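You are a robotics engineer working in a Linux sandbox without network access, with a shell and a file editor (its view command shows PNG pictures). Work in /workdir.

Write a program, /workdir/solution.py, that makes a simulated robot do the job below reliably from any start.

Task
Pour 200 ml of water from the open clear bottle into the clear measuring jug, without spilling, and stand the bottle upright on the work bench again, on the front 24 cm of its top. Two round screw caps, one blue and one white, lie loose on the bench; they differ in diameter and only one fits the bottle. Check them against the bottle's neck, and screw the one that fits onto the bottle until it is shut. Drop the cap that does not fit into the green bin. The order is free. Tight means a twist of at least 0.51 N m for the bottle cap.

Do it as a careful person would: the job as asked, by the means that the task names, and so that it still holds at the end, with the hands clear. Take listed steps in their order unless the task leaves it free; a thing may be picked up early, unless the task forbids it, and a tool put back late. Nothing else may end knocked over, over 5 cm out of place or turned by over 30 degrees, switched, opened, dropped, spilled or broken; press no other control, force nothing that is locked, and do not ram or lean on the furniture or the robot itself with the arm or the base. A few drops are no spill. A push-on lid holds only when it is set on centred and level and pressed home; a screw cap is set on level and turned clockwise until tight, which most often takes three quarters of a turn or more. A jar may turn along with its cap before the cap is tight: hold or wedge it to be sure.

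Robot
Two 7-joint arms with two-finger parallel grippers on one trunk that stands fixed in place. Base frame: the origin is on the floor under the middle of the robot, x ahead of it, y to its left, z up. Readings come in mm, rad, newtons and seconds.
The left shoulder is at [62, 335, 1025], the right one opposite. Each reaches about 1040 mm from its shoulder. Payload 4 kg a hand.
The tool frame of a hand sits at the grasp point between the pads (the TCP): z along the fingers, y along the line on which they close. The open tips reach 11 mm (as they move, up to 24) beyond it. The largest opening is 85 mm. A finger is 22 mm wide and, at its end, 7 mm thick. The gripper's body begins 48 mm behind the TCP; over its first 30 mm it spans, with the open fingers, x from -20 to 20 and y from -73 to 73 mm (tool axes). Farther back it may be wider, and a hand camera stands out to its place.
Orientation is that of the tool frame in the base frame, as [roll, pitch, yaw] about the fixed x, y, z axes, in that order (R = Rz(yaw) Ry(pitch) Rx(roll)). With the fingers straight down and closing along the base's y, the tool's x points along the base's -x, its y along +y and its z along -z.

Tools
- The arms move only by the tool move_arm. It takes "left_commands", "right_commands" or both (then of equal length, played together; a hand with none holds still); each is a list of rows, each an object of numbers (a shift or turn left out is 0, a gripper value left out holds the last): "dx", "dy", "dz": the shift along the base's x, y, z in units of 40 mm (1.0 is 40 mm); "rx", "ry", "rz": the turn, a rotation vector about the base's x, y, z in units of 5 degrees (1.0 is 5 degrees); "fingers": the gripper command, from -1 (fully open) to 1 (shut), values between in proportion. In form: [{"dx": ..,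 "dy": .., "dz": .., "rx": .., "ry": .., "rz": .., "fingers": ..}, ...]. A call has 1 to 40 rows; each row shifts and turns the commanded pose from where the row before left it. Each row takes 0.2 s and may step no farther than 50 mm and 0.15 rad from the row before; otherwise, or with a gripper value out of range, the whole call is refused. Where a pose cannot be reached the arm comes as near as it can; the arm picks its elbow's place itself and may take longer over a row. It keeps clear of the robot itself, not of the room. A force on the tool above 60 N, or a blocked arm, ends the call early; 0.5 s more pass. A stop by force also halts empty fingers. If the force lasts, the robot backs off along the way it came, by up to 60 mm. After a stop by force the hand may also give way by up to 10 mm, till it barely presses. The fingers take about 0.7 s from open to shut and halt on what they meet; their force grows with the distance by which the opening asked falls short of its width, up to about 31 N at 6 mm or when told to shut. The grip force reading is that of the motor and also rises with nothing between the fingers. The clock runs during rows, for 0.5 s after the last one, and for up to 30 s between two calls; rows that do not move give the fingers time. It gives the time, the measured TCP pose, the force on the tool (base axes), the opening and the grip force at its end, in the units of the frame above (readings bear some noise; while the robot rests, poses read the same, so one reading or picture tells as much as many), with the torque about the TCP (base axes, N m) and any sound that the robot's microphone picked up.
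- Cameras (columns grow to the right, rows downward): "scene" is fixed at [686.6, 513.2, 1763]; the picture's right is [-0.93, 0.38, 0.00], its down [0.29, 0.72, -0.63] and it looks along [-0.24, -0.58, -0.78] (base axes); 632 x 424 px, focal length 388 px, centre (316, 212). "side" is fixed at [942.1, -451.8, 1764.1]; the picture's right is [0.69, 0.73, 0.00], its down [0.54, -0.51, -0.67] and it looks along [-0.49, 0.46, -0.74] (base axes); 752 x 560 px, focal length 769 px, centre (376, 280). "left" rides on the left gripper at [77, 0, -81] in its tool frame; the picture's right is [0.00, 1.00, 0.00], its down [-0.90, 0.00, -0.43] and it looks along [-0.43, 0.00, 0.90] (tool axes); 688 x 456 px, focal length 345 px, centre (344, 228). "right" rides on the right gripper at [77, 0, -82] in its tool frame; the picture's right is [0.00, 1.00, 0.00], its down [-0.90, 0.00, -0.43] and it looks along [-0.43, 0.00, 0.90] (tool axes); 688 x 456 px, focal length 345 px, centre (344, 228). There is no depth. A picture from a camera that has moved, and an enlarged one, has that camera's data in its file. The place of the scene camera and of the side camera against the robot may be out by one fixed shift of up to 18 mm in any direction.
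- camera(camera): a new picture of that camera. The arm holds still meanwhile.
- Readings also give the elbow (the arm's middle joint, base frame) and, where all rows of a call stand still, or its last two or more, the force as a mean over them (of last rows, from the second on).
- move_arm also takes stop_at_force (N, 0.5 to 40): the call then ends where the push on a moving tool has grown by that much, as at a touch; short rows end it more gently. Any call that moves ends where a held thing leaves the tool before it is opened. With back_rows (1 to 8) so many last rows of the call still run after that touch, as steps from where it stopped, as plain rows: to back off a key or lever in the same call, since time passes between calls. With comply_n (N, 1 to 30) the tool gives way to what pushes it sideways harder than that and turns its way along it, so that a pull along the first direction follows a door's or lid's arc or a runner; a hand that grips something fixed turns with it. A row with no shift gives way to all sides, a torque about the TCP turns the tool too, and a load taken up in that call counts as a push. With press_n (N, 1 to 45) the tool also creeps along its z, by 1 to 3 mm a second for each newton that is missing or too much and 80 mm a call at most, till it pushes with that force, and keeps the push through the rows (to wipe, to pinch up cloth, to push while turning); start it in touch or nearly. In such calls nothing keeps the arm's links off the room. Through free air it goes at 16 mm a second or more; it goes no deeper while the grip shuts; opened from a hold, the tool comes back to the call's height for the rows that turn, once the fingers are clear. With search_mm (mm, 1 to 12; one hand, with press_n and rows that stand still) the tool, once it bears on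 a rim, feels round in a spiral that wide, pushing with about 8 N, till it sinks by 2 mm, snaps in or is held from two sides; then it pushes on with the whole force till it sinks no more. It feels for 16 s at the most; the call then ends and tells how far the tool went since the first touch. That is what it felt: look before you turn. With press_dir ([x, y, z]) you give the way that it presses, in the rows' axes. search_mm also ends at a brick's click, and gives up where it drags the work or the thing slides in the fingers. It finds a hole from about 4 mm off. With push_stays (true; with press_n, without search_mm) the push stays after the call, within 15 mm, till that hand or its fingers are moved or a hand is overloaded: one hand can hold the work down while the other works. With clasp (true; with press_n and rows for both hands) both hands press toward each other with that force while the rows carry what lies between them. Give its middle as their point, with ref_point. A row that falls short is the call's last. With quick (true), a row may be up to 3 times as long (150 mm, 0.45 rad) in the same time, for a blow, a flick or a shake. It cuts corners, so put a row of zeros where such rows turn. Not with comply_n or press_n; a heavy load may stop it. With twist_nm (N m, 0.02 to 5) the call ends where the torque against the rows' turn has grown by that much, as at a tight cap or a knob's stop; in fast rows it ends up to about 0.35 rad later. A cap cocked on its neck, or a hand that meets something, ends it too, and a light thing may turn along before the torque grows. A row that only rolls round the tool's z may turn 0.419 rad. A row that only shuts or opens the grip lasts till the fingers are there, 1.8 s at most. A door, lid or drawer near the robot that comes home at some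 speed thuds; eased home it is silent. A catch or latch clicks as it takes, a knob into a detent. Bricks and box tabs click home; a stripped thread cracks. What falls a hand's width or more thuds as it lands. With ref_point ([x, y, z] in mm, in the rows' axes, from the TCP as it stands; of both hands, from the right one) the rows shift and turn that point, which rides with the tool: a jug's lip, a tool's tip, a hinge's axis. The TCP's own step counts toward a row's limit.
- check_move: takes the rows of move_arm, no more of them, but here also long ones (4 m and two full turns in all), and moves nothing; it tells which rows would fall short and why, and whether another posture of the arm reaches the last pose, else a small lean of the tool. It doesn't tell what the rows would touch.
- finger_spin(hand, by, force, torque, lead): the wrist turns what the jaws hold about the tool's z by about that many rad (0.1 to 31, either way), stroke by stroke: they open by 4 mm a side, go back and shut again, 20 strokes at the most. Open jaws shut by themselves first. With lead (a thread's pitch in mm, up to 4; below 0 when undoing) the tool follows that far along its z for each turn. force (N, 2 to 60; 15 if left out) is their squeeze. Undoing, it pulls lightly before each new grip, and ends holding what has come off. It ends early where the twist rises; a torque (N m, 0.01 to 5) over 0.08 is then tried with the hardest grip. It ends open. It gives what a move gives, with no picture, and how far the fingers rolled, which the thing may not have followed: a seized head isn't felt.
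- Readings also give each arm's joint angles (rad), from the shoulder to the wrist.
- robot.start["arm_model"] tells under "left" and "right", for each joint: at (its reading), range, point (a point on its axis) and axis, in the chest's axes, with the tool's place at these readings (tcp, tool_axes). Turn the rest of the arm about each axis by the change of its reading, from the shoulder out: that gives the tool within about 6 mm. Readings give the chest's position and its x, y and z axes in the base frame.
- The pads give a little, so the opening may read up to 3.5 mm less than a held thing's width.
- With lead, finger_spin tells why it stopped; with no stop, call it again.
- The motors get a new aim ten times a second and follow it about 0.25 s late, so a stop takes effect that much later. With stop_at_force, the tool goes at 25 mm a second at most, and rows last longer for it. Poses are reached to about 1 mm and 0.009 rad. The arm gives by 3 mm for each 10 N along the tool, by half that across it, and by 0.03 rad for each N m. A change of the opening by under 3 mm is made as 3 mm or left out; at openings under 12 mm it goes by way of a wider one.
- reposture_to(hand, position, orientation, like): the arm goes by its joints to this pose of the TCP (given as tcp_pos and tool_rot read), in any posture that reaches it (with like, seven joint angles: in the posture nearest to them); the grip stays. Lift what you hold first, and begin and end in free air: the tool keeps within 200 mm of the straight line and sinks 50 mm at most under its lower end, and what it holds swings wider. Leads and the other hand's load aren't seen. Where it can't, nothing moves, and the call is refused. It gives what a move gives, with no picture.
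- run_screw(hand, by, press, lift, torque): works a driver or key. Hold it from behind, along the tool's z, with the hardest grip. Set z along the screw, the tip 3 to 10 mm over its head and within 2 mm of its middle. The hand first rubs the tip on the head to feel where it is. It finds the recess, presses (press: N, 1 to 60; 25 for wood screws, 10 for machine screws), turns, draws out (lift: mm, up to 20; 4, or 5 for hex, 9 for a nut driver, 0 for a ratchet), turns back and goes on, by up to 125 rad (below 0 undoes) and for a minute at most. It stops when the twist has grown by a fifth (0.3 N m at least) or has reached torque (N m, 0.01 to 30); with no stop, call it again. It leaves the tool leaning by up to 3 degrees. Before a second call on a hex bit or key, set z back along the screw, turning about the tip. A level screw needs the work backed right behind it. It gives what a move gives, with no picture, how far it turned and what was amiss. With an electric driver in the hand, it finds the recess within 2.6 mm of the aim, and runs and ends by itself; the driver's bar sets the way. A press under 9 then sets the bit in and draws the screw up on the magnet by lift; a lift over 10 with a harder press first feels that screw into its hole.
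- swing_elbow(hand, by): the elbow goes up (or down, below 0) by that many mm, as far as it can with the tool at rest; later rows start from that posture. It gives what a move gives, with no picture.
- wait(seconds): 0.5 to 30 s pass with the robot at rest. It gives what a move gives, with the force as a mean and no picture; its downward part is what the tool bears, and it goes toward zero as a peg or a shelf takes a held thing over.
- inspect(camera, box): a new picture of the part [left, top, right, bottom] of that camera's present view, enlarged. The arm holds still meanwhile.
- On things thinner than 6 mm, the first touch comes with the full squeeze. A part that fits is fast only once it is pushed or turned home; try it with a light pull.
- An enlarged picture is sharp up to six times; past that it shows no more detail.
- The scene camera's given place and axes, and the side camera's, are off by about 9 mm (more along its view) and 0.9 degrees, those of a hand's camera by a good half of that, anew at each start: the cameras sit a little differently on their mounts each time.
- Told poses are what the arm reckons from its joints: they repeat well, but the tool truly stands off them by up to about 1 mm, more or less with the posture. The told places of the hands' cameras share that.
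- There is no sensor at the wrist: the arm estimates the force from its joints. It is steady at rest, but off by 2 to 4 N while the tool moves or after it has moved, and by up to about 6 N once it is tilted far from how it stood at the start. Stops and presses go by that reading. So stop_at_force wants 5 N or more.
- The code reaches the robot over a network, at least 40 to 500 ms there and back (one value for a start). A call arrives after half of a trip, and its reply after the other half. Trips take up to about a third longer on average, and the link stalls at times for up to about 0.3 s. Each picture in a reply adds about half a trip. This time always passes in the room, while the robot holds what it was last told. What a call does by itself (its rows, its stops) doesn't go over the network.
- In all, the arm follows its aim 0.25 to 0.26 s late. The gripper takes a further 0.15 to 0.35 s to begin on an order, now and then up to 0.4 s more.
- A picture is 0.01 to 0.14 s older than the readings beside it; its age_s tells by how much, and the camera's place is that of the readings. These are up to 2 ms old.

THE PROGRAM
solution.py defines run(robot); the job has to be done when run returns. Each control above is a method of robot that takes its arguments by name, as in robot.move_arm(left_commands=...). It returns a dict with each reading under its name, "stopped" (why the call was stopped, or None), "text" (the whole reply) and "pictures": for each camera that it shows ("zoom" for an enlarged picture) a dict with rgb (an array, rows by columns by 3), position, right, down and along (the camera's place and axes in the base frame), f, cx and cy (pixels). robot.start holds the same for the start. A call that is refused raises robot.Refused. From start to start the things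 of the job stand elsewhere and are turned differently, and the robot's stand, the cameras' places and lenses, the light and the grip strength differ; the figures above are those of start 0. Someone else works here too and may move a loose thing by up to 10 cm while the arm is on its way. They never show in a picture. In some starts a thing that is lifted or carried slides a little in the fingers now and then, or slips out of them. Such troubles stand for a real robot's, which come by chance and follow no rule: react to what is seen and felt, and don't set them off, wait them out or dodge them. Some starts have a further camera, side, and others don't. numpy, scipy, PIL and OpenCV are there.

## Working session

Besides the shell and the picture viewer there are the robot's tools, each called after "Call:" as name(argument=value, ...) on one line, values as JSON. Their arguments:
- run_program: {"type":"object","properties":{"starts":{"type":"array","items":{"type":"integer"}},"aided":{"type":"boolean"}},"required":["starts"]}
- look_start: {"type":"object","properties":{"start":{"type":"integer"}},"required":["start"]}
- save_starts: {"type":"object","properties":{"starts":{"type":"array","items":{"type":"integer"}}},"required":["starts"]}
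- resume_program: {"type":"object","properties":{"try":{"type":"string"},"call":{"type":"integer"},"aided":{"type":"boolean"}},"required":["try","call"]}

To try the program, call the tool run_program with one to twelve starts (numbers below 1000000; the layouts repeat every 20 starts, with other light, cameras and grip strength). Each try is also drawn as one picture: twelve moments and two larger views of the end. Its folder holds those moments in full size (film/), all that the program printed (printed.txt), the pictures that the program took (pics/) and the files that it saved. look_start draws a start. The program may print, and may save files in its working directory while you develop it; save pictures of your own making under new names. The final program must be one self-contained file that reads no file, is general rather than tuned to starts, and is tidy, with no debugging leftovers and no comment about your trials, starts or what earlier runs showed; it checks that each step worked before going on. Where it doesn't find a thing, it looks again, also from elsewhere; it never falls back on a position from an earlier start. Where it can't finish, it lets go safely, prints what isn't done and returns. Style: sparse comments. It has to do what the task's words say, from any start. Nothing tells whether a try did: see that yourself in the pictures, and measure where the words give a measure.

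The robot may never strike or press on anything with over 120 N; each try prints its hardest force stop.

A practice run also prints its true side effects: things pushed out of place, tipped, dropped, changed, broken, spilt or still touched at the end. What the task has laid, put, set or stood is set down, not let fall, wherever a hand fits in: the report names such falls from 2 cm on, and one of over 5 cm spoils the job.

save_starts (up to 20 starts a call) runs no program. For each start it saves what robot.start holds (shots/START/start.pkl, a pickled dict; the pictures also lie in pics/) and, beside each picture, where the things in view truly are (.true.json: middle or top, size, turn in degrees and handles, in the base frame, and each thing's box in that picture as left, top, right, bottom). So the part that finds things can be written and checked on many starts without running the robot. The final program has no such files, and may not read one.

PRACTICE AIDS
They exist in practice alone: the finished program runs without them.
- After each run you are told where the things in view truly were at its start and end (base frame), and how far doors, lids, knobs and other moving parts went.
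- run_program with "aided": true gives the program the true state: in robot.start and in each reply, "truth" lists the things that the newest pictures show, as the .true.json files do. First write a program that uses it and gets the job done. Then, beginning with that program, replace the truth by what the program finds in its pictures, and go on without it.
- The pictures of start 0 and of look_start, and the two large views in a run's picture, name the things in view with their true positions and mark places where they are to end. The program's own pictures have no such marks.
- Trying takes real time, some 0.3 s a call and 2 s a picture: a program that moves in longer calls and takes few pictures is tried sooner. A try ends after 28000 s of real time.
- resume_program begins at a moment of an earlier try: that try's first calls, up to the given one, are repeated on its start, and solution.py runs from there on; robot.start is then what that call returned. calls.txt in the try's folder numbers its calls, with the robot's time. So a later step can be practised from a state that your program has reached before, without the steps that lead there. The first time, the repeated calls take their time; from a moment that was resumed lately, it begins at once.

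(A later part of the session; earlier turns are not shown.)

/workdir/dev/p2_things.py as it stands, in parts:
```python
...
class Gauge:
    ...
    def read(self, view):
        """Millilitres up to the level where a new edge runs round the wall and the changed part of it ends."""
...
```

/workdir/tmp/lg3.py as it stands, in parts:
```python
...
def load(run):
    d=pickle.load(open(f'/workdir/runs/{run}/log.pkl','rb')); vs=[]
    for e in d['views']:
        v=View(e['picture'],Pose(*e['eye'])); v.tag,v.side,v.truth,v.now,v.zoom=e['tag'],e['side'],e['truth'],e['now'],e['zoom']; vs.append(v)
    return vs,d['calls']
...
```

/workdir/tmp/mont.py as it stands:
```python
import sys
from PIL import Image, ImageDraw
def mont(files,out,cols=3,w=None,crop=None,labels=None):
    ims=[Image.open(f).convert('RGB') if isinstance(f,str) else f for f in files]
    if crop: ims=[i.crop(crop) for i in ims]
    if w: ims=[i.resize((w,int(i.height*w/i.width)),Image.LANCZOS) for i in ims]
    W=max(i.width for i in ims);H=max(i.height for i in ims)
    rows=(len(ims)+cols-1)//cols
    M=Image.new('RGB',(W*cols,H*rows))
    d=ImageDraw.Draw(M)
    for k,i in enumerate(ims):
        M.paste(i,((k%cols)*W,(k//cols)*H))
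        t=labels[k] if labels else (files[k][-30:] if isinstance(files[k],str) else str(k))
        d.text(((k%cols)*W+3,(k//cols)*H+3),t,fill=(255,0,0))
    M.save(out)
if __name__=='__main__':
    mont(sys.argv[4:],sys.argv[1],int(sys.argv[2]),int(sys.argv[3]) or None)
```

Call:
run_program(starts=[1000,1021,1042,1063,1084,1105,1126,1147,1168,1189])

```text
start 1000: the program ran to its end; ended at 513 s after 312 calls; force stops 0; side effects: none; picture: runs/024_start1000/film.png
truly, at the start (base frame, mm): water bottle middle [589.0, -1.0, 979.0], turned 41.0 degrees; measuring jug middle [587.0, -279.0, 952.0], turned -86.0 degrees; bench front edge top [500.0, -100.0, 880.0], turned 180.0 degrees; canister cap middle [480.0, -80.0, 888.0], turned 180.0 degrees; passed bin middle [657.0, 162.0, 910.0], turned 44.0 degrees; bottle cap middle [480.0, 120.0, 888.0], turned 180.0 degrees
truly, at the end (base frame, mm): water bottle middle [485.0, 296.0, 979.0], turned 21.0 degrees; measuring jug middle [587.0, -279.0, 952.0], turned -86.0 degrees; bench front edge top [500.0, -100.0, 880.0], turned 180.0 degrees; canister cap middle [657.0, 163.0, 892.0], turned 143.0 degrees; passed bin middle [657.0, 162.0, 910.0], turned 44.0 degrees; bottle cap middle [485.0, 296.0, 1074.0], turned -57.0 degrees; tester power switch middle [697.0, -390.0, 966.0], turned to 0.0 degrees (shut 0.0, open 90.0); green start button middle [695.0, -210.0, 961.0], slid to -0.0 (shut 0.0, open 4.0); rework bin middle [730.0, 335.0, 910.0], turned 180.0 degrees
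truly, parts that move: yellow read button slides from 0 (shut) to 4 (open) mm: -0 at the start, -0 to -0 on the way, -0 at the end; green start button slides from 0 (shut) to 4 (open) mm: -0 at the start, -0 to -0 on the way, -0 at the end; tester power switch turns from 0 (shut) to 90 (open) degrees: 0 at the start, 0 to 0 on the way, 0 at the end; tester lid turns from 0 (shut) to 100 (open) degrees: 100 at the start, 100 to 100 on the way, 100 at the end; test probes slides from 0 (shut) to 3 (open) mm: -0 at the start, -0 to -0 on the way, -0 at the end
The collar of the neck is 41 mm wide: the blue cap (41 mm) fits, the white cap (48 mm) does not.
Poured 200 ml.
Trouble: the white cap has slipped out of the hand.
The job is done.

start 1021: the program ran to its end; ended at 631 s after 362 calls; force stops 0; side effects: none; picture: runs/024_start1021/film.png
truly, at the start (base frame, mm): water bottle middle [642.0, -76.0, 979.0], turned 180.0 degrees; measuring jug middle [614.0, -323.0, 952.0], turned 165.0 degrees; bench front edge top [550.0, -150.0, 880.0], turned 180.0 degrees; canister cap middle [530.0, -130.0, 888.0], turned 180.0 degrees; passed bin middle [780.0, 150.0, 910.0], turned 180.0 degrees; bottle cap middle [530.0, 70.0, 888.0], turned 180.0 degrees
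truly, at the end (base frame, mm): water bottle middle [538.0, 256.0, 979.0], turned 110.0 degrees; measuring jug middle [560.0, -337.0, 952.0], turned 164.0 degrees; bench front edge top [550.0, -150.0, 880.0], turned 180.0 degrees; canister cap middle [799.0, 151.0, 892.0], turned -115.0 degrees; passed bin middle [780.0, 150.0, 910.0], turned 180.0 degrees; bottle cap middle [538.0, 256.0, 1073.0], turned -64.0 degrees; tester power switch middle [747.0, -440.0, 966.0], turned to 0.0 degrees (shut 0.0, open 90.0); green start button middle [745.0, -260.0, 961.0], slid to -0.0 (shut 0.0, open 4.0)
truly, parts that move: yellow read button slides from 0 (shut) to 4 (open) mm: -0 at the start, -0 to -0 on the way, -0 at the end; green start button slides from 0 (shut) to 4 (open) mm: -0 at the start, -0 to -0 on the way, -0 at the end; tester power switch turns from 0 (shut) to 90 (open) degrees: 0 at the start, 0 to 0 on the way, 0 at the end; tester lid turns from 0 (shut) to 100 (open) degrees: 100 at the start, 100 to 100 on the way, 100 at the end
The collar of the neck is 42 mm wide: the blue cap (41 mm) fits, the white cap (48 mm) does not.
Trouble: the jug is not seen where it was.
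Poured 201 ml.
Trouble: the white cap has slipped out of the hand.
The job is done.

start 1042: the program ran to its end; ended at 516 s after 323 calls; force stops 0; side effects: none; picture: runs/024_start1042/film.png
truly, at the start (base frame, mm): water bottle middle [585.0, 54.0, 979.0], turned 40.0 degrees; measuring jug middle [558.0, -213.0, 952.0], turned 11.0 degrees; bench front edge top [500.0, -100.0, 880.0], turned 180.0 degrees; canister cap middle [480.0, -80.0, 888.0], turned 180.0 degrees; passed bin middle [730.0, 200.0, 910.0], turned 180.0 degrees; bottle cap middle [480.0, 120.0, 888.0], turned 180.0 degrees; green start button middle [695.0, -210.0, 961.0], slid to -0.0 (shut 0.0, open 4.0)
truly, at the end (base frame, mm): water bottle middle [489.0, 295.0, 979.0], turned 27.0 degrees; measuring jug middle [558.0, -213.0, 952.0], turned 11.0 degrees; bench front edge top [500.0, -100.0, 880.0], turned 180.0 degrees; canister cap middle [754.0, 197.0, 892.0], turned 144.0 degrees; passed bin middle [730.0, 200.0, 910.0], turned 180.0 degrees; bottle cap middle [489.0, 295.0, 1073.0], turned -54.0 degrees; tester power switch middle [697.0, -390.0, 966.0], turned to 0.0 degrees (shut 0.0, open 90.0); green start button middle [695.0, -210.0, 961.0], slid to -0.0 (shut 0.0, open 4.0); rework bin middle [730.0, 335.0, 910.0], turned 180.0 degrees; test probes middle [842.0, -297.0, 960.0], slid to -0.0 (shut 0.0, open 3.0)
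truly, parts that move: green start button slides from 0 (shut) to 4 (open) mm: -0 at the start, -0 to -0 on the way, -0 at the end; yellow read button slides from 0 (shut) to 4 (open) mm: -0 at the start, -0 to -0 on the way, -0 at the end; tester power switch turns from 0 (shut) to 90 (open) degrees: 0 at the start, 0 to 0 on the way, 0 at the end; tester lid turns from 0 (shut) to 100 (open) degrees: 100 at the start, 100 to 100 on the way, 100 at the end; test probes slides from 0 (shut) to 3 (open) mm: -0 at the start, -0 to -0 on the way, -0 at the end
The collar of the neck is 42 mm wide: the blue cap (41 mm) fits, the white cap (48 mm) does not.
Trouble: the bottle has slipped out of the hand.
Poured 201 ml.
The job is done.

start 1063: the program ran to its end; ended at 407 s after 239 calls; force stops 0; side effects: none; picture: runs/024_start1063/film.png
truly, at the start (base frame, mm): water bottle middle [492.0, 12.0, 979.0], turned 112.0 degrees; measuring jug middle [540.0, -243.0, 952.0], turned 63.0 degrees; bench front edge top [500.0, -100.0, 880.0], turned 180.0 degrees; canister cap middle [480.0, -80.0, 888.0], turned 180.0 degrees; passed bin middle [680.0, 139.0, 910.0], turned -153.0 degrees; bottle cap middle [480.0, 120.0, 888.0], turned 180.0 degrees; green start button middle [695.0, -210.0, 961.0], slid to -0.0 (shut 0.0, open 4.0)
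truly, at the end (base frame, mm): water bottle middle [489.0, 300.0, 979.0], turned 110.0 degrees; measuring jug middle [540.0, -243.0, 952.0], turned 63.0 degrees; bench front edge top [500.0, -100.0, 880.0], turned 180.0 degrees; canister cap middle [676.0, 134.0, 892.0], turned 175.0 degrees; passed bin middle [680.0, 139.0, 910.0], turned -153.0 degrees; bottle cap middle [489.0, 300.0, 1073.0], turned -55.0 degrees; tester power switch middle [697.0, -390.0, 966.0], turned to 0.0 degrees (shut 0.0, open 90.0); green start button middle [695.0, -210.0, 961.0], slid to -0.0 (shut 0.0, open 4.0); rework bin middle [730.0, 335.0, 910.0], turned 180.0 degrees; test probes middle [842.0, -297.0, 960.0], slid to -0.0 (shut 0.0, open 3.0)
truly, parts that move: green start button slides from 0 (shut) to 4 (open) mm: -0 at the start, -0 to -0 on the way, -0 at the end; yellow read button slides from 0 (shut) to 4 (open) mm: -0 at the start, -0 to -0 on the way, -0 at the end; tester power switch turns from 0 (shut) to 90 (open) degrees: 0 at the start, 0 to 0 on the way, 0 at the end; tester lid turns from 0 (shut) to 100 (open) degrees: 100 at the start, 100 to 100 on the way, 100 at the end; test probes slides from 0 (shut) to 3 (open) mm: -0 at the start, -0 to -0 on the way, -0 at the end
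The collar of the neck is 42 mm wide: the blue cap (41 mm) fits, the white cap (48 mm) does not.
Poured 203 ml.
The job is done.

start 1084: the program ran to its end; ended at 495 s after 294 calls; force stops 0; side effects: none; picture: runs/024_start1084/film.png
truly, at the start (base frame, mm): water bottle middle [569.0, -88.0, 979.0], turned -80.0 degrees; measuring jug middle [581.0, -302.0, 952.0], turned -74.0 degrees; bench front edge top [500.0, -100.0, 880.0], turned 180.0 degrees; canister cap middle [480.0, -80.0, 888.0], turned 180.0 degrees; passed bin middle [693.0, 186.0, 910.0], turned 176.0 degrees; bottle cap middle [480.0, 120.0, 888.0], turned 180.0 degrees
truly, at the end (base frame, mm): water bottle middle [487.0, 299.0, 979.0], turned -95.0 degrees; measuring jug middle [545.0, -245.0, 952.0], turned -73.0 degrees; bench front edge top [500.0, -100.0, 880.0], turned 180.0 degrees; canister cap middle [674.0, 189.0, 892.0], turned -111.0 degrees; passed bin middle [693.0, 186.0, 910.0], turned 176.0 degrees; bottle cap middle [487.0, 299.0, 1073.0], turned -54.0 degrees; tester power switch middle [697.0, -390.0, 966.0], turned to 0.0 degrees (shut 0.0, open 90.0); green start button middle [695.0, -210.0, 961.0], slid to -0.0 (shut 0.0, open 4.0); rework bin middle [730.0, 335.0, 910.0], turned 180.0 degrees; test probes middle [842.0, -297.0, 960.0], slid to -0.0 (shut 0.0, open 3.0)
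truly, parts that move: yellow read button slides from 0 (shut) to 4 (open) mm: -0 at the start, -0 to -0 on the way, -0 at the end; green start button slides from 0 (shut) to 4 (open) mm: -0 at the start, -0 to -0 on the way, -0 at the end; tester power switch turns from 0 (shut) to 90 (open) degrees: 0 at the start, 0 to 0 on the way, 0 at the end; tester lid turns from 0 (shut) to 100 (open) degrees: 100 at the start, 100 to 100 on the way, 100 at the end; test probes slides from 0 (shut) to 3 (open) mm: -0 at the start, -0 to -0 on the way, -0 at the end
The collar of the neck is 42 mm wide: the blue cap (41 mm) fits, the white cap (47 mm) does not.
Trouble: the jug is not seen where it was.
Poured 207 ml.
The job is done.

start 1105: the program ran to its end; ended at 510 s after 294 calls; force stops 0; side effects: none; picture: runs/024_start1105/film.png
truly, at the start (base frame, mm): water bottle middle [600.0, -8.0, 979.0], turned -122.0 degrees; measuring jug middle [589.0, -228.0, 952.0], turned 88.0 degrees; bench front edge top [500.0, -50.0, 880.0], turned 180.0 degrees; canister cap middle [480.0, -30.0, 888.0], turned 180.0 degrees; passed bin middle [731.0, 215.0, 910.0], turned -150.0 degrees; bottle cap middle [480.0, 170.0, 888.0], turned 180.0 degrees; green start button middle [695.0, -160.0, 961.0], slid to -0.0 (shut 0.0, open 4.0)
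truly, at the end (base frame, mm): water bottle middle [486.0, 341.0, 979.0], turned -130.0 degrees; measuring jug middle [583.0, -168.0, 952.0], turned 87.0 degrees; bench front edge top [500.0, -50.0, 880.0], turned 180.0 degrees; canister cap middle [751.0, 223.0, 892.0], turned 153.0 degrees; passed bin middle [731.0, 215.0, 910.0], turned -150.0 degrees; bottle cap middle [486.0, 341.0, 1073.0], turned -57.0 degrees; tester power switch middle [697.0, -340.0, 966.0], turned to 0.0 degrees (shut 0.0, open 90.0); green start button middle [695.0, -160.0, 961.0], slid to -0.0 (shut 0.0, open 4.0); rework bin middle [730.0, 385.0, 910.0], turned 180.0 degrees
truly, parts that move: green start button slides from 0 (shut) to 4 (open) mm: -0 at the start, -0 to -0 on the way, -0 at the end; yellow read button slides from 0 (shut) to 4 (open) mm: -0 at the start, -0 to -0 on the way, -0 at the end; tester power switch turns from 0 (shut) to 90 (open) degrees: 0 at the start, 0 to 0 on the way, 0 at the end; tester lid turns from 0 (shut) to 100 (open) degrees: 100 at the start, 100 to 100 on the way, 100 at the end; test probes slides from 0 (shut) to 3 (open) mm: -0 at the start, -0 to -0 on the way, -0 at the end
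The collar of the neck is 42 mm wide: the blue cap (41 mm) fits, the white cap (48 mm) does not.
Trouble: the jug is not seen where it was.
Poured 201 ml.
The job is done.

start 1126: the program ran to its end; ended at 675 s after 413 calls; force stops 0; side effects: none; picture: runs/024_start1126/film.png
truly, at the start (base frame, mm): water bottle middle [584.0, -74.0, 979.0], turned 177.0 degrees; measuring jug middle [559.0, -262.0, 952.0], turned 95.0 degrees; bench front edge top [500.0, -100.0, 880.0], turned -180.0 degrees; canister cap middle [480.0, -80.0, 888.0], turned -180.0 degrees; passed bin middle [703.0, 172.0, 910.0], turned 35.0 degrees; bottle cap middle [480.0, 120.0, 888.0], turned -180.0 degrees
truly, at the end (base frame, mm): water bottle middle [489.0, 297.0, 979.0], turned 90.0 degrees; measuring jug middle [559.0, -262.0, 952.0], turned 95.0 degrees; bench front edge top [500.0, -100.0, 880.0], turned -180.0 degrees; canister cap middle [729.0, 175.0, 892.0], turned 176.0 degrees; passed bin middle [703.0, 172.0, 910.0], turned 35.0 degrees; bottle cap middle [489.0, 297.0, 1073.0], turned -52.0 degrees; tester power switch middle [697.0, -390.0, 966.0], turned to 0.0 degrees (shut 0.0, open 90.0); green start button middle [695.0, -210.0, 961.0], slid to -0.0 (shut 0.0, open 4.0); rework bin middle [730.0, 335.0, 910.0], turned -180.0 degrees; test probes middle [842.0, -297.0, 960.0], slid to -0.0 (shut 0.0, open 3.0)
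truly, parts that move: yellow read button slides from 0 (shut) to 4 (open) mm: -0 at the start, -0 to -0 on the way, -0 at the end; green start button slides from 0 (shut) to 4 (open) mm: -0 at the start, -0 to -0 on the way, -0 at the end; tester power switch turns from 0 (shut) to 90 (open) degrees: 0 at the start, 0 to 0 on the way, 0 at the end; tester lid turns from 0 (shut) to 100 (open) degrees: 100 at the start, 100 to 100 on the way, 100 at the end; test probes slides from 0 (shut) to 3 (open) mm: -0 at the start, -0 to -0 on the way, -0 at the end
The collar of the neck is 41 mm wide: the blue cap (41 mm) fits, the white cap (48 mm) does not.
Trouble: the bottle has slipped out of the hand.
Trouble: the bottle has slipped out of the hand.
Poured 201 ml.
The job is done.

start 1147: the program ran to its end; ended at 430 s after 241 calls; force stops 0; side effects: none; picture: runs/024_start1147/film.png
truly, at the start (base frame, mm): water bottle middle [603.0, 61.0, 979.0], turned -133.0 degrees; measuring jug middle [545.0, -200.0, 952.0], turned 180.0 degrees; bench front edge top [500.0, -100.0, 880.0], turned 180.0 degrees; canister cap middle [480.0, -80.0, 888.0], turned 180.0 degrees; passed bin middle [730.0, 200.0, 910.0], turned 180.0 degrees; bottle cap middle [480.0, 120.0, 888.0], turned 180.0 degrees; green start button middle [695.0, -210.0, 961.0], slid to -0.0 (shut 0.0, open 4.0)
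truly, at the end (base frame, mm): water bottle middle [488.0, 296.0, 979.0], turned -156.0 degrees; measuring jug middle [545.0, -200.0, 952.0], turned 180.0 degrees; bench front edge top [500.0, -100.0, 880.0], turned 180.0 degrees; canister cap middle [753.0, 199.0, 892.0], turned 44.0 degrees; passed bin middle [730.0, 200.0, 910.0], turned 180.0 degrees; bottle cap middle [488.0, 296.0, 1073.0], turned -58.0 degrees; tester power switch middle [697.0, -390.0, 966.0], turned to 0.0 degrees (shut 0.0, open 90.0); green start button middle [695.0, -210.0, 961.0], slid to -0.0 (shut 0.0, open 4.0); rework bin middle [730.0, 335.0, 910.0], turned 180.0 degrees; test probes middle [842.0, -297.0, 960.0], slid to -0.0 (shut 0.0, open 3.0)
truly, parts that move: green start button slides from 0 (shut) to 4 (open) mm: -0 at the start, -0 to -0 on the way, -0 at the end; yellow read button slides from 0 (shut) to 4 (open) mm: -0 at the start, -0 to -0 on the way, -0 at the end; tester power switch turns from 0 (shut) to 90 (open) degrees: 0 at the start, 0 to 0 on the way, 0 at the end; tester lid turns from 0 (shut) to 100 (open) degrees: 100 at the start, 100 to 100 on the way, 100 at the end; test probes slides from 0 (shut) to 3 (open) mm: -0 at the start, -0 to -0 on the way, -0 at the end
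The collar of the neck is 41 mm wide: the blue cap (41 mm) fits, the white cap (48 mm) does not.
Poured 203 ml.
The job is done.

start 1168: the program ran to its end; ended at 441 s after 240 calls; force stops 0; side effects: none; picture: runs/024_start1168/film.png
truly, at the start (base frame, mm): water bottle middle [557.0, -32.0, 979.0], turned -93.0 degrees; measuring jug middle [580.0, -299.0, 952.0], turned 61.0 degrees; bench front edge top [500.0, -150.0, 880.0], turned 180.0 degrees; canister cap middle [480.0, -130.0, 888.0], turned 180.0 degrees; passed bin middle [691.0, 106.0, 910.0], turned 79.0 degrees; bottle cap middle [480.0, 70.0, 888.0], turned 180.0 degrees
truly, at the end (base frame, mm): water bottle middle [485.0, 261.0, 979.0], turned -103.0 degrees; measuring jug middle [580.0, -299.0, 952.0], turned 61.0 degrees; bench front edge top [500.0, -150.0, 880.0], turned 180.0 degrees; canister cap middle [690.0, 105.0, 892.0], turned 178.0 degrees; passed bin middle [691.0, 106.0, 910.0], turned 79.0 degrees; bottle cap middle [485.0, 261.0, 1074.0], turned -50.0 degrees; tester power switch middle [697.0, -440.0, 966.0], turned to 0.0 degrees (shut 0.0, open 90.0); green start button middle [695.0, -260.0, 961.0], slid to -0.0 (shut 0.0, open 4.0)
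truly, parts that move: yellow read button slides from 0 (shut) to 4 (open) mm: -0 at the start, -0 to -0 on the way, -0 at the end; green start button slides from 0 (shut) to 4 (open) mm: -0 at the start, -0 to -0 on the way, -0 at the end; tester power switch turns from 0 (shut) to 90 (open) degrees: 0 at the start, 0 to 0 on the way, 0 at the end; tester lid turns from 0 (shut) to 100 (open) degrees: 100 at the start, 100 to 100 on the way, 100 at the end
The collar of the neck is 42 mm wide: the blue cap (41 mm) fits, the white cap (48 mm) does not.
Poured 206 ml.
The job is done.

start 1189: the program ran to its end; ended at 414 s after 245 calls; force stops 0; side effects: none; picture: runs/024_start1189/film.png
truly, at the start (base frame, mm): water bottle middle [621.0, -65.0, 979.0], turned 66.0 degrees; measuring jug middle [578.0, -277.0, 952.0], turned 171.0 degrees; bench front edge top [550.0, -100.0, 880.0], turned 180.0 degrees; canister cap middle [530.0, -80.0, 888.0], turned 180.0 degrees; passed bin middle [684.0, 149.0, 910.0], turned -86.0 degrees; bottle cap middle [530.0, 120.0, 888.0], turned 180.0 degrees
truly, at the end (base frame, mm): water bottle middle [536.0, 339.0, 979.0], turned 51.0 degrees; measuring jug middle [578.0, -277.0, 952.0], turned 171.0 degrees; bench front edge top [550.0, -100.0, 880.0], turned 180.0 degrees; canister cap middle [676.0, 151.0, 892.0], turned 176.0 degrees; passed bin middle [684.0, 149.0, 910.0], turned -86.0 degrees; bottle cap middle [536.0, 339.0, 1073.0], turned -54.0 degrees; tester power switch middle [747.0, -390.0, 966.0], turned to 0.0 degrees (shut 0.0, open 90.0); green start button middle [745.0, -210.0, 961.0], slid to -0.0 (shut 0.0, open 4.0)
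truly, parts that move: yellow read button slides from 0 (shut) to 4 (open) mm: -0 at the start, -0 to -0 on the way, -0 at the end; green start button slides from 0 (shut) to 4 (open) mm: -0 at the start, -0 to -0 on the way, -0 at the end; tester power switch turns from 0 (shut) to 90 (open) degrees: 0 at the start, 0 to 0 on the way, 0 at the end; tester lid turns from 0 (shut) to 100 (open) degrees: 100 at the start, 100 to 100 on the way, 100 at the end
The collar of the neck is 41 mm wide: the blue cap (41 mm) fits, the white cap (48 mm) does not.
Poured 200 ml.
The job is done.
```

```bash
cd /workdir/tmp && python3 chk.py 024 1021:560,-337,164 1084:545,-245,-73 1105:583,-168,87; for k in 1042 1126; do echo $k; sed -n '55,245p' ../runs/024_start$k/calls.txt | awk '{printf "%s:%s:%s ", $1,$2,substr($4,1,4)}' | cut -c1-2600; echo; done
```

```text
1000 0.59 [ 3.74  5.9  -4.48] 204 ['Poured 200 ml.', 'Trouble: the white cap has slipped out of the hand.', 'The job is done.']
1021 0.52 [1.6  8.44 0.94] 201 ['Trouble: the jug is not seen where it was.', 'Poured 201 ml.', 'Trouble: the white cap has slipped out of the hand.', 'The job is done.']
1042 0.65 [ 2.6  -1.99 -1.45] 201 ['Trouble: the bottle has slipped out of the hand.', 'Poured 201 ml.', 'The job is done.']
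1063 0.67 [0.76 3.46 1.64] 205 ['Poured 203 ml.', 'The job is done.']
1084 0.47 [8.86 5.4  6.37] 203 ['Trouble: the jug is not seen where it was.', 'Poured 207 ml.', 'The job is done.']
1105 0.57 [ 1.31  3.11 -6.34] 203 ['Trouble: the jug is not seen where it was.', 'Poured 201 ml.', 'The job is done.']
1126 0.57 [ 5.55 -0.2  -2.45] 198 ['Trouble: the bottle has slipped out of the hand.', 'Trouble: the bottle has slipped out of the hand.', 'Poured 201 ml.', 'The job is done.']
1147 0.63 [-2.39 -6.39 -2.03] 208 ['Poured 203 ml.', 'The job is done.']
1168 0.47 [ 2.    0.51 -1.03] 207 ['Poured 206 ml.', 'The job is done.']
1189 0.5 [-6.61 -4.66  4.31] 210 ['Poured 200 ml.', 'The job is done.']
1042
55:94.9:wait 56:95.0:came 57:98.6:move 58:99.6:wait 59:99.7:came 60:103.3:move 61:104.3:wait 62:104.4:came 63:107.0:move 64:108.1:wait 65:108.1:came 66:111.0:move 67:112.8:move 68:113.8:move 69:116.1:move 70:117.3:move 71:118.8:move 72:119.8:move 73:119.9:chec 74:122.2:move 75:124.2:move 76:124.2:chec 77:127.0:move 78:128.1:move 79:128.2:chec 80:128.9:move 81:140.6:repo 82:141.4:move 83:142.5:wait 84:142.6:came 85:142.7:chec 86:142.7:chec 87:148.0:move 88:149.1:wait 89:149.1:came 90:149.4:chec 91:151.8:move 92:152.9:wait 93:152.9:came 94:153.0:chec 95:155.6:move 96:156.7:wait 97:156.7:came 98:156.8:chec 99:159.3:move 100:160.3:wait 101:160.4:came 102:160.5:chec 103:162.8:move 104:163.8:wait 105:163.9:came 106:164.0:chec 107:164.0:chec 108:169.4:move 109:170.4:wait 110:170.5:came 111:170.6:chec 112:172.9:move 113:174.0:wait 114:174.2:came 115:174.3:chec 116:176.8:move 117:177.9:wait 118:177.9:came 119:178.0:chec 120:180.4:move 121:181.4:wait 122:181.5:came 123:181.6:chec 124:183.9:move 125:188.3:chec 126:191.1:move 127:192.1:wait 128:192.2:came 129:196.6:move 130:197.7:wait 131:197.7:came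 132:201.4:move 133:201.5:chec 134:203.0:move 135:218.0:repo 136:218.8:move 137:219.0:chec 138:220.8:move 139:221.8:wait 140:221.9:came 141:225.5:move 142:226.5:wait 143:226.6:came 144:230.2:move 145:231.2:wait 146:231.3:came 147:233.9:move 148:235.0:wait 149:235.1:came 150:237.7:move 151:239.6:move 152:240.6:move 153:242.7:move 154:243.8:wait 155:243.8:came 156:244.2:chec 157:246.8:move 158:250.3:move 159:251.3:wait 160:251.4:came 161:252.5:wait 162:252.5:came 163:254.9:move 164:256.1:wait 165:256.1:insp 166:257.1:move 167:258.2:move 168:258.3:insp 169:259.3:move 170:259.4:insp 171:260.5:move 172:260.5:insp 173:261.6:move 174:261.7:insp 175:262.8:move 176:262.8:insp 177:263.9:move 178:264.0:insp 179:265.0:move 180:265.2:insp 181:266.2:move 182:266.3:insp 183:267.5:move 184:267.6:insp 185:268.7:move 186:268.7:insp 187:269.6:move 188:269.7:insp 189:270.6:move 190:270.6:insp 191:271.5:move 192:271.5:insp 193:272.4:move 194:272.5:insp 195:273.3:move 196:273.4:insp 197:274.3:move 198:274.4:insp 199:275.6:move 200:278.7:wait 201:278.7:insp 202:280.8:move 203:285.0:move 204:286.0:wait 205:286.1:came 206:286.2:chec 207:290.9:move 208:296.9:move 209:301.0:move 210:301.8:move 211:303.1:move 212:304.5:move 213:305.6:wait 214:305.6:came 215:307.6:move 216:307.7:chec 217:310.6:move 218:312.3:move 219:312.4:chec 220:313.6:move 221:313.6:chec 222:314.4:move 223:326.0:repo 224:326.7:move 225:326.9:chec 226:327.7:move 227:339.1:repo 228:339.8:move 229:339.9:chec 230:342.2:move 231:343.2:

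1126
55:97.4:wait 56:97.5:came 57:101.1:move 58:102.2:wait 59:102.3:came 60:105.9:move 61:107.0:wait 62:107.1:came 63:109.8:move 64:110.9:wait 65:111.0:came 66:113.6:move 67:115.5:move 68:116.4:move 69:118.3:move 70:119.1:move 71:120.7:move 72:121.6:move 73:121.7:chec 74:124.3:move 75:126.4:move 76:126.5:chec 77:130.0:move 78:131.2:move 79:131.2:chec 80:132.0:move 81:144.7:repo 82:145.5:move 83:146.5:wait 84:146.6:came 85:146.7:chec 86:146.8:chec 87:152.1:move 88:153.2:wait 89:153.2:came 90:153.4:chec 91:155.7:move 92:156.8:wait 93:156.8:came 94:156.9:chec 95:159.5:move 96:160.6:wait 97:160.6:came 98:160.7:chec 99:163.1:move 100:164.2:wait 101:164.2:came 102:164.3:chec 103:166.7:move 104:167.7:wait 105:167.8:came 106:167.9:chec 107:168.0:chec 108:173.3:move 109:174.4:wait 110:174.4:came 111:174.6:chec 112:177.1:move 113:178.1:wait 114:178.3:came 115:178.5:chec 116:181.0:move 117:182.1:wait 118:182.2:came 119:182.3:chec 120:184.6:move 121:185.7:wait 122:185.7:came 123:185.8:chec 124:188.2:move 125:193.7:chec 126:196.7:move 127:197.8:wait 128:197.8:came 129:201.5:move 130:202.6:wait 131:202.6:came 132:206.3:move 133:206.4:chec 134:207.9:move 135:222.9:repo 136:223.7:move 137:224.1:chec 138:228.5:move 139:229.6:wait 140:229.6:came 141:233.2:move 142:234.3:wait 143:234.4:came 144:238.0:move 145:239.1:wait 146:239.1:came 147:241.7:move 148:242.8:wait 149:242.9:came 150:245.5:move 151:247.3:move 152:248.4:move 153:250.1:move 154:250.8:move 155:252.4:move 156:253.6:move 157:253.6:chec 158:258.1:move 159:260.2:move 160:260.3:chec 161:263.8:move 162:265.2:move 163:265.2:chec 164:266.0:move 165:282.7:repo 166:283.5:move 167:284.6:wait 168:284.6:came 169:284.7:chec 170:284.8:chec 171:290.2:move 172:291.3:wait 173:291.4:came 174:291.5:chec 175:293.9:move 176:294.9:wait 177:295.0:came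 178:295.1:chec 179:297.6:move 180:298.9:wait 181:298.9:came 182:299.0:chec 183:301.4:move 184:302.4:wait 185:302.5:came 186:302.6:chec 187:304.2:move 188:305.2:wait 189:305.3:came 190:305.4:chec 191:305.5:chec 192:310.9:move 193:311.9:wait 194:312.0:came 195:312.1:chec 196:314.4:move 197:315.5:wait 198:315.6:came 199:315.7:chec 200:318.4:move 201:319.5:wait 202:319.6:came 203:319.7:chec 204:322.2:move 205:323.3:wait 206:323.3:came 207:323.4:chec 208:325.1:move 209:330.8:chec 210:333.6:move 211:334.7:wait 212:334.8:came 213:339.2:move 214:340.3:wait 215:340.3:came 216:344.1:move 217:344.2:chec 218:344.9:move 219:357.5:repo 220:358.2:move 221:358.5:chec 222:362.8:move 223:363.9:wait 224:364.1:came 225:367.7:move 226:368.8:wait 227:368.8:came 228:372.4:move 229:373.5:wait 230:373.6:came 231:376
```

View /workdir/runs/024_start1126/film.png

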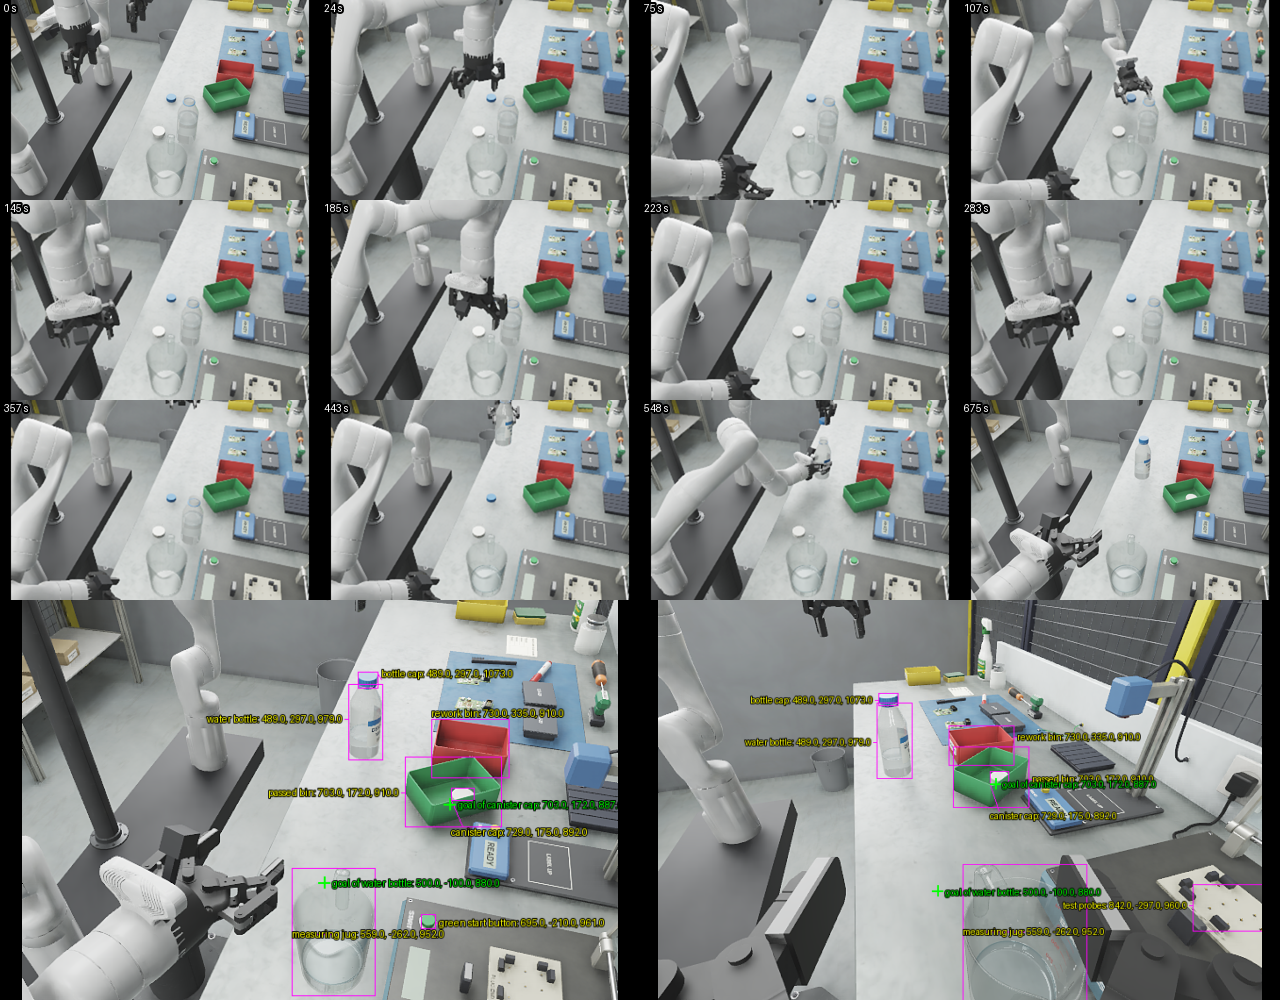

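View /workdir/tmp/m1.png

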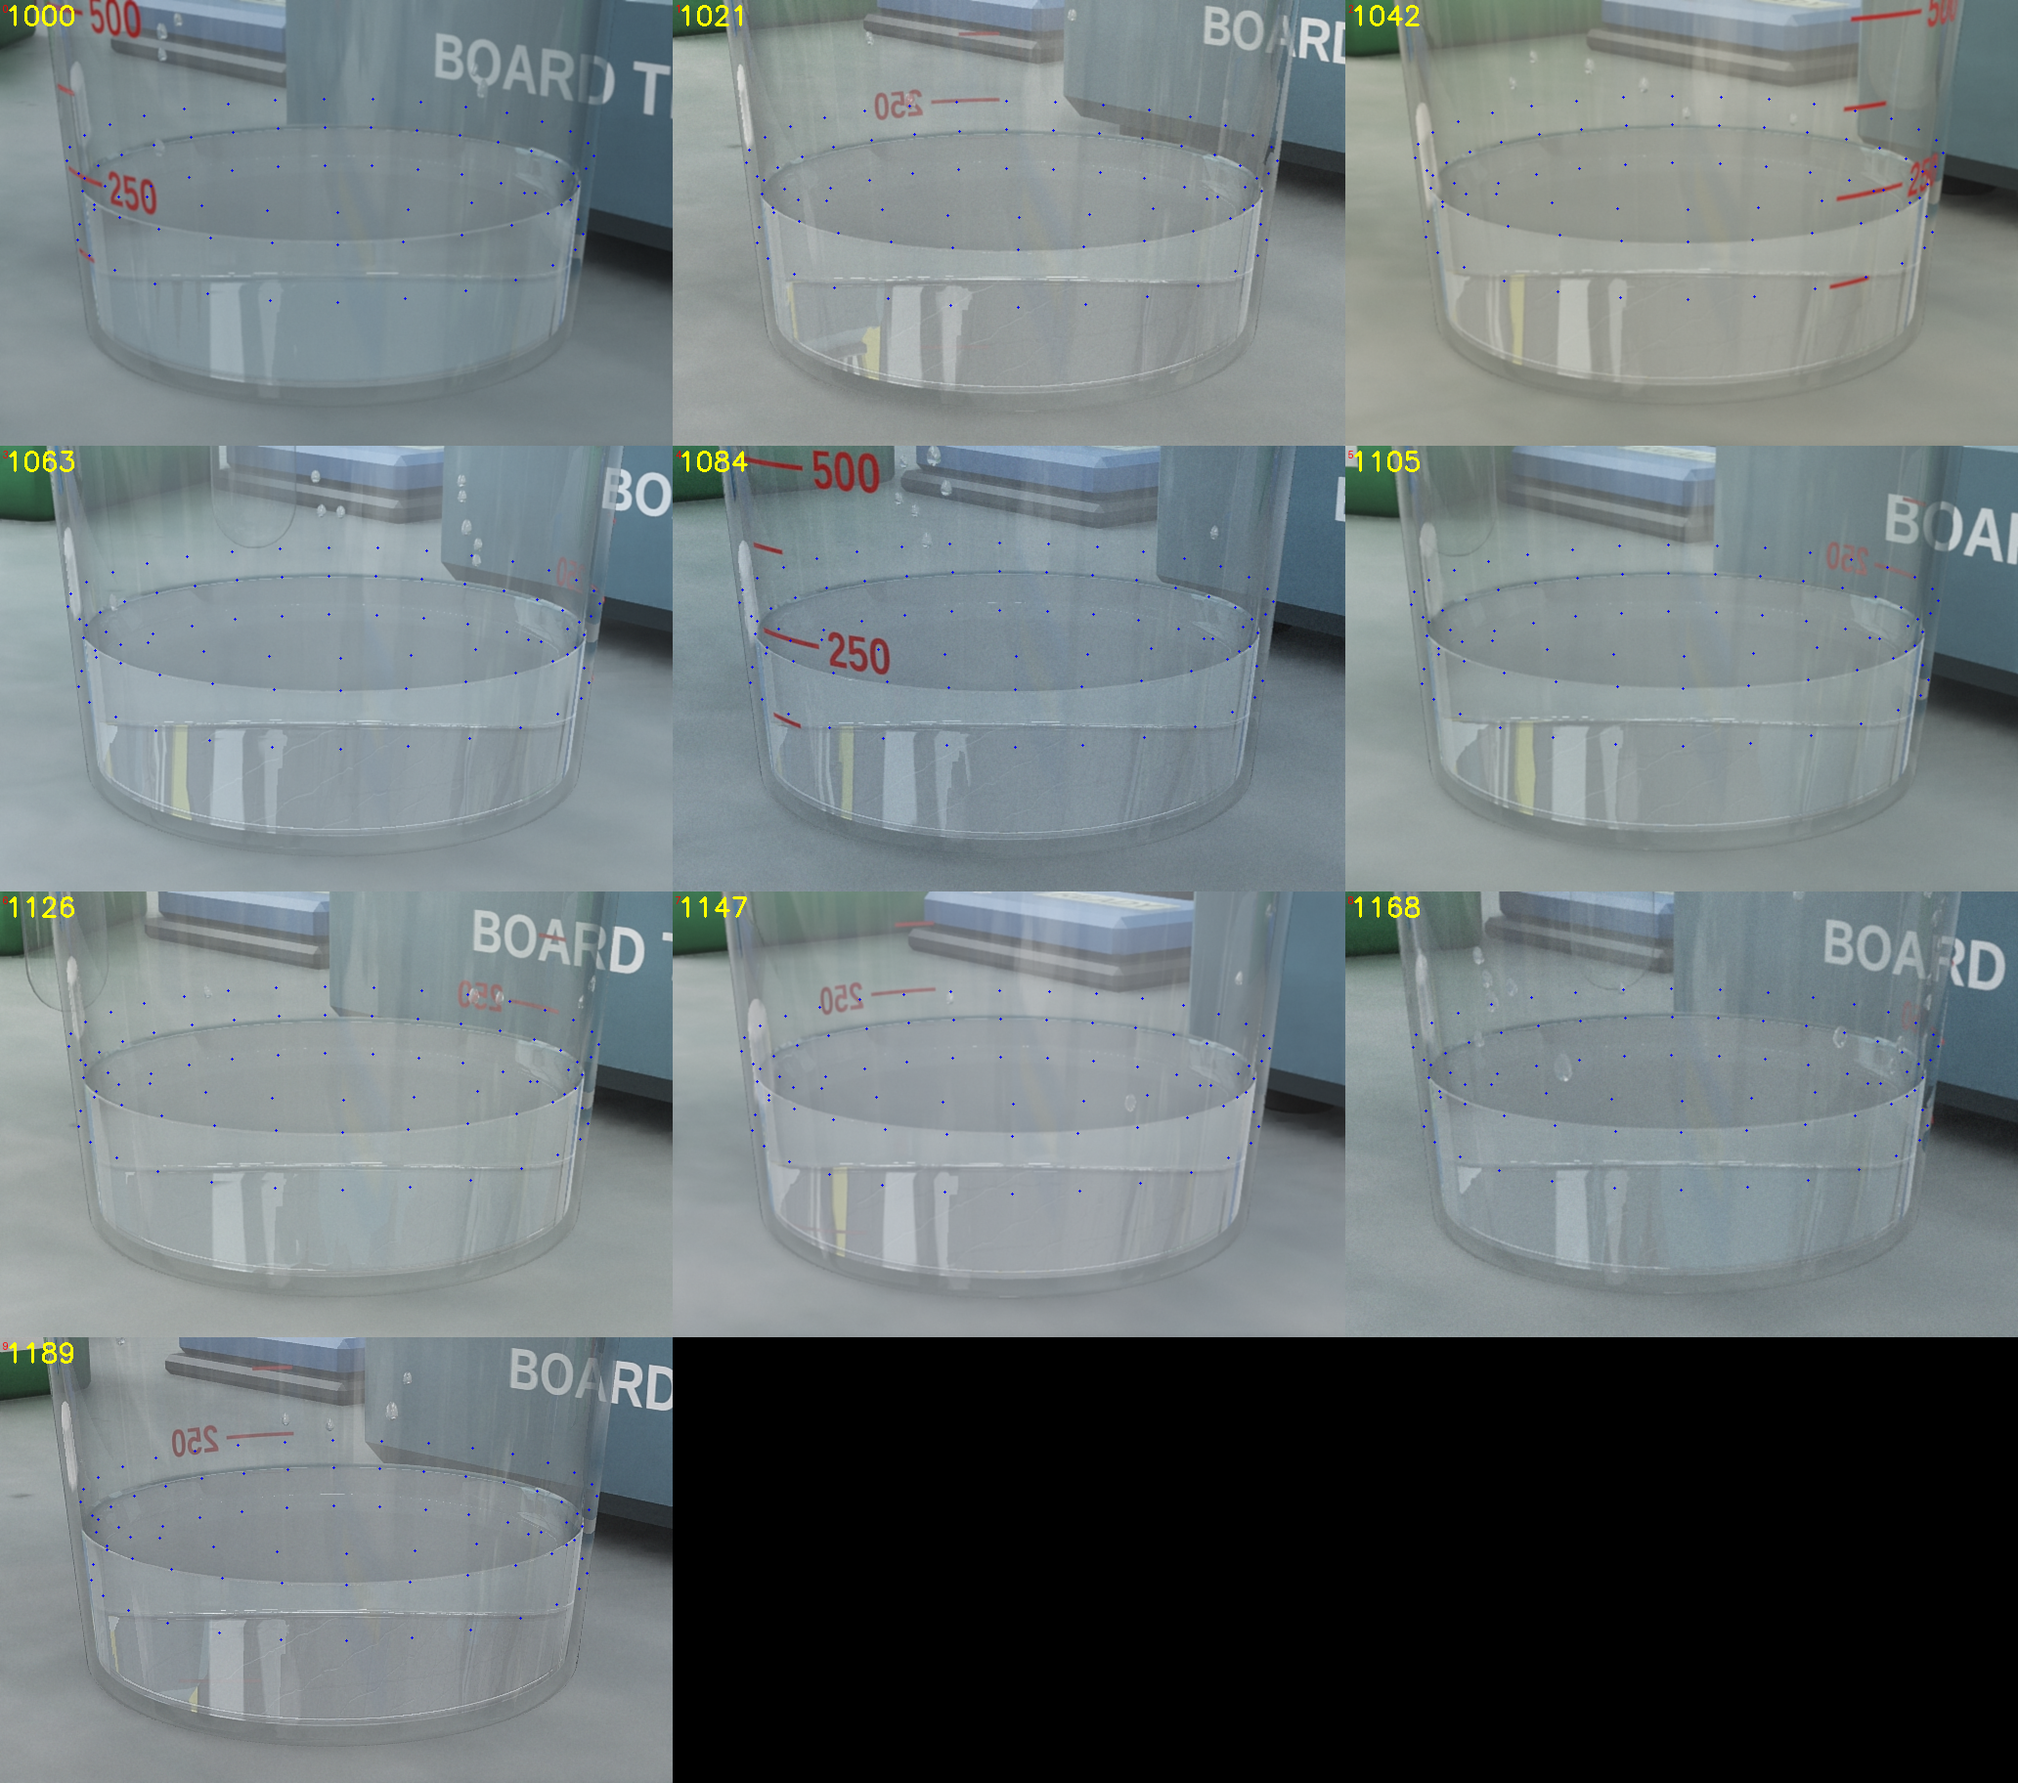

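```bash
cd /workdir && grep -l "bottle has slipped" runs/*/printed.txt; cd tmp && python3 - <<'E'
from lg3 import *
for f in glob.glob('/workdir/runs/*/notes.txt'):
    s=open(f).read()
    if 'has slipped' not in s: continue
    run=f.split('/')[-2]
    try: d=pickle.load(open(f'/workdir/runs/{run}/log.pkl','rb'))
    except Exception as e: continue
    calls=d['calls']
    for t,n,txt in d['notes']:
        if 'TROUBLE' in txt and 'has slipped' in txt:
            print(run,txt)
            if 'bottle has' in txt:
              for c in calls[n-3:n+6]:
                r=c[4]
                if c[0]=='move_arm': print('   ',c[1],c[2][-30:],len(c[3][c[1]+'_commands']),r['time_s'],r['left_tcp_pos'],r['left_ft_force'],r['left_grip_width'],r['left_finger_force'],r['stopped'],r.get('sound'),[(t['centre'],t['tilt']) for t in r.get('truth',[]) if t['name']=='water bottle'])
            else:
                r=calls[n-1][4]; print('   ',calls[n-1][2][-40:],r['left_tcp_pos'],r['left_grip_width'],r['stopped'],r.get('sound'))
E
```

```text
runs/018_start24/printed.txt
runs/024_start1042/printed.txt
runs/024_start1126/printed.txt
013_start14 TROUBLE bin_spare_cap the white cap has slipped out of the hand
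    attempt/bin_spare_cap/take_cap [468.2, -68.1, 1127.3] 34.0 stopped in row 11 (left hand): the held thing left the tool; the commanded pose is now the measured one None
016_start2 TROUBLE shut_bottle the blue cap has slipped out of the hand
    attempt/shut_bottle/drop [428.1, 123.4, 1190.9] 27.1 stopped in row 5 (left hand): the held thing left the tool; the commanded pose is now the measured one None
018_start21 TROUBLE bin_spare_cap the white cap has slipped out of the hand
    attempt/bin_spare_cap/approach [569.3, -4.6, 1132.2] 23.9 stopped in row 6 (left hand): the held thing left the tool; the commanded pose is now the measured one None
018_start24 TROUBLE fill_jug the bottle has slipped out of the hand
    left empt/fill_jug/pour/take_bottle 1 120.7 [569.9, -90.3, 975.9] [0.9, -1.3, 0.0] 68.9 32.2 None None [([568.0, -88.0, 979.0], 0)]
    left empt/fill_jug/pour/take_bottle 2 121.8 [569.9, -90.0, 990.1] [1.0, -1.2, -4.5] 68.9 31.5 None None [([568.0, -88.0, 993.0], 0)]
    left empt/fill_jug/pour/take_bottle 8 123.6 [570.5, -89.5, 1080.7] [2.6, -2.3, -0.4] 35.3 31.3 stopped in row 5 (left hand): the held thing left the tool; the commanded pose is now the measured one None [([577.0, -98.0, 980.0], 2)]
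    right attempt/recover/clear_hands 1 125.0 [570.7, -89.4, 1080.6] [2.1, -2.5, -0.6] 35.3 32.2 None None [([577.0, -98.0, 980.0], 1)]
    left attempt/recover/clear_hands 1 126.4 [570.4, -89.7, 1080.7] [1.4, -2.7, -0.6] 61.6 0.1 None None [([579.0, -97.0, 979.0], 0)]
    left t/recover/clear_hands/withdraw 2 127.5 [570.5, -89.4, 1099.0] [1.9, -1.9, -0.1] 61.6 0.1 None None [([579.0, -97.0, 979.0], 0)]
    left t/recover/clear_hands/withdraw 11 130.6 [470.2, 349.6, 1201.2] [0.8, -0.9, 1.6] 61.6 0.0 None None [([579.0, -97.0, 979.0], 0)]
    right t/recover/clear_hands/withdraw 7 132.7 [470.3, 349.4, 1201.2] [0.6, -1.3, 1.6] 61.6 0.1 None None [([579.0, -97.0, 979.0], 0)]
018_start24 TROUBLE bin_spare_cap the white cap has slipped out of the hand
    attempt/bin_spare_cap/approach [523.5, 29.4, 1127.2] 33.6 stopped in row 6 (left hand): the held thing left the tool; the commanded pose is now the measured one None
014_start15 TROUBLE pour the white cap has slipped out of the hand
    attempt/pour/set_down [487.9, 361.6, 1103.4] 29.1 stopped in row 2 (left hand): the held thing left the tool; the commanded pose is now the measured one None
018_start27 TROUBLE bin_spare_cap the white cap has slipped out of the hand
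    attempt/bin_spare_cap/approach [577.6, 73.8, 1128.8] 0.0 stopped in row 15 (left hand): the held thing left the tool; the commanded pose is now the measured one None
015_start18 TROUBLE bin_spare_cap the white cap has slipped out of the hand
    attempt/bin_spare_cap/approach [598.4, 153.3, 1127.0] 16.0 stopped in row 6 (left hand): the held thing left the tool; the commanded pose is now the measured one None
```

```bash
cd /workdir && for d in runs/01[2-8]_* runs/02[23]_*; do grep -h "bottle slide" $d/notes.txt 2>/dev/null | sed 's/.*\[//; s/\]//' | awk '{s=s sprintf("%d(%.2f) ", $3, $4); t+=$3} END {if (NR && (t<-3 || s ~ /0\.[01]/)) print s}'; done; grep -n "96\|def take_bottle" dev/p4_job.py
```

```text
-15(0.55) 0(0.56) 0(0.53) 
-7(0.07) -8(0.05) -6(0.04) 
-4(0.05) -5(0.04) -4(0.04) 
-14(0.49) -1(0.55) 0(0.51) 
-13(0.51) -1(0.54) 0(0.50) 
1(0.38) -5(0.44) 0(0.41) 
-4(0.45) -1(0.44) 0(0.37) 
-8(0.10) -7(0.05) -7(0.04) 
-20(0.47) 2(0.53) 0(0.48) 
-3(0.15) -3(0.75) 0(0.75) 
-8(0.04) -5(0.09) -5(0.04) 
159:    def take_bottle(self):
162:        self.approach(arm, bottle, lambda: self.grasps_of_bottle(-65, 96, (100, 75)), bottle)
```

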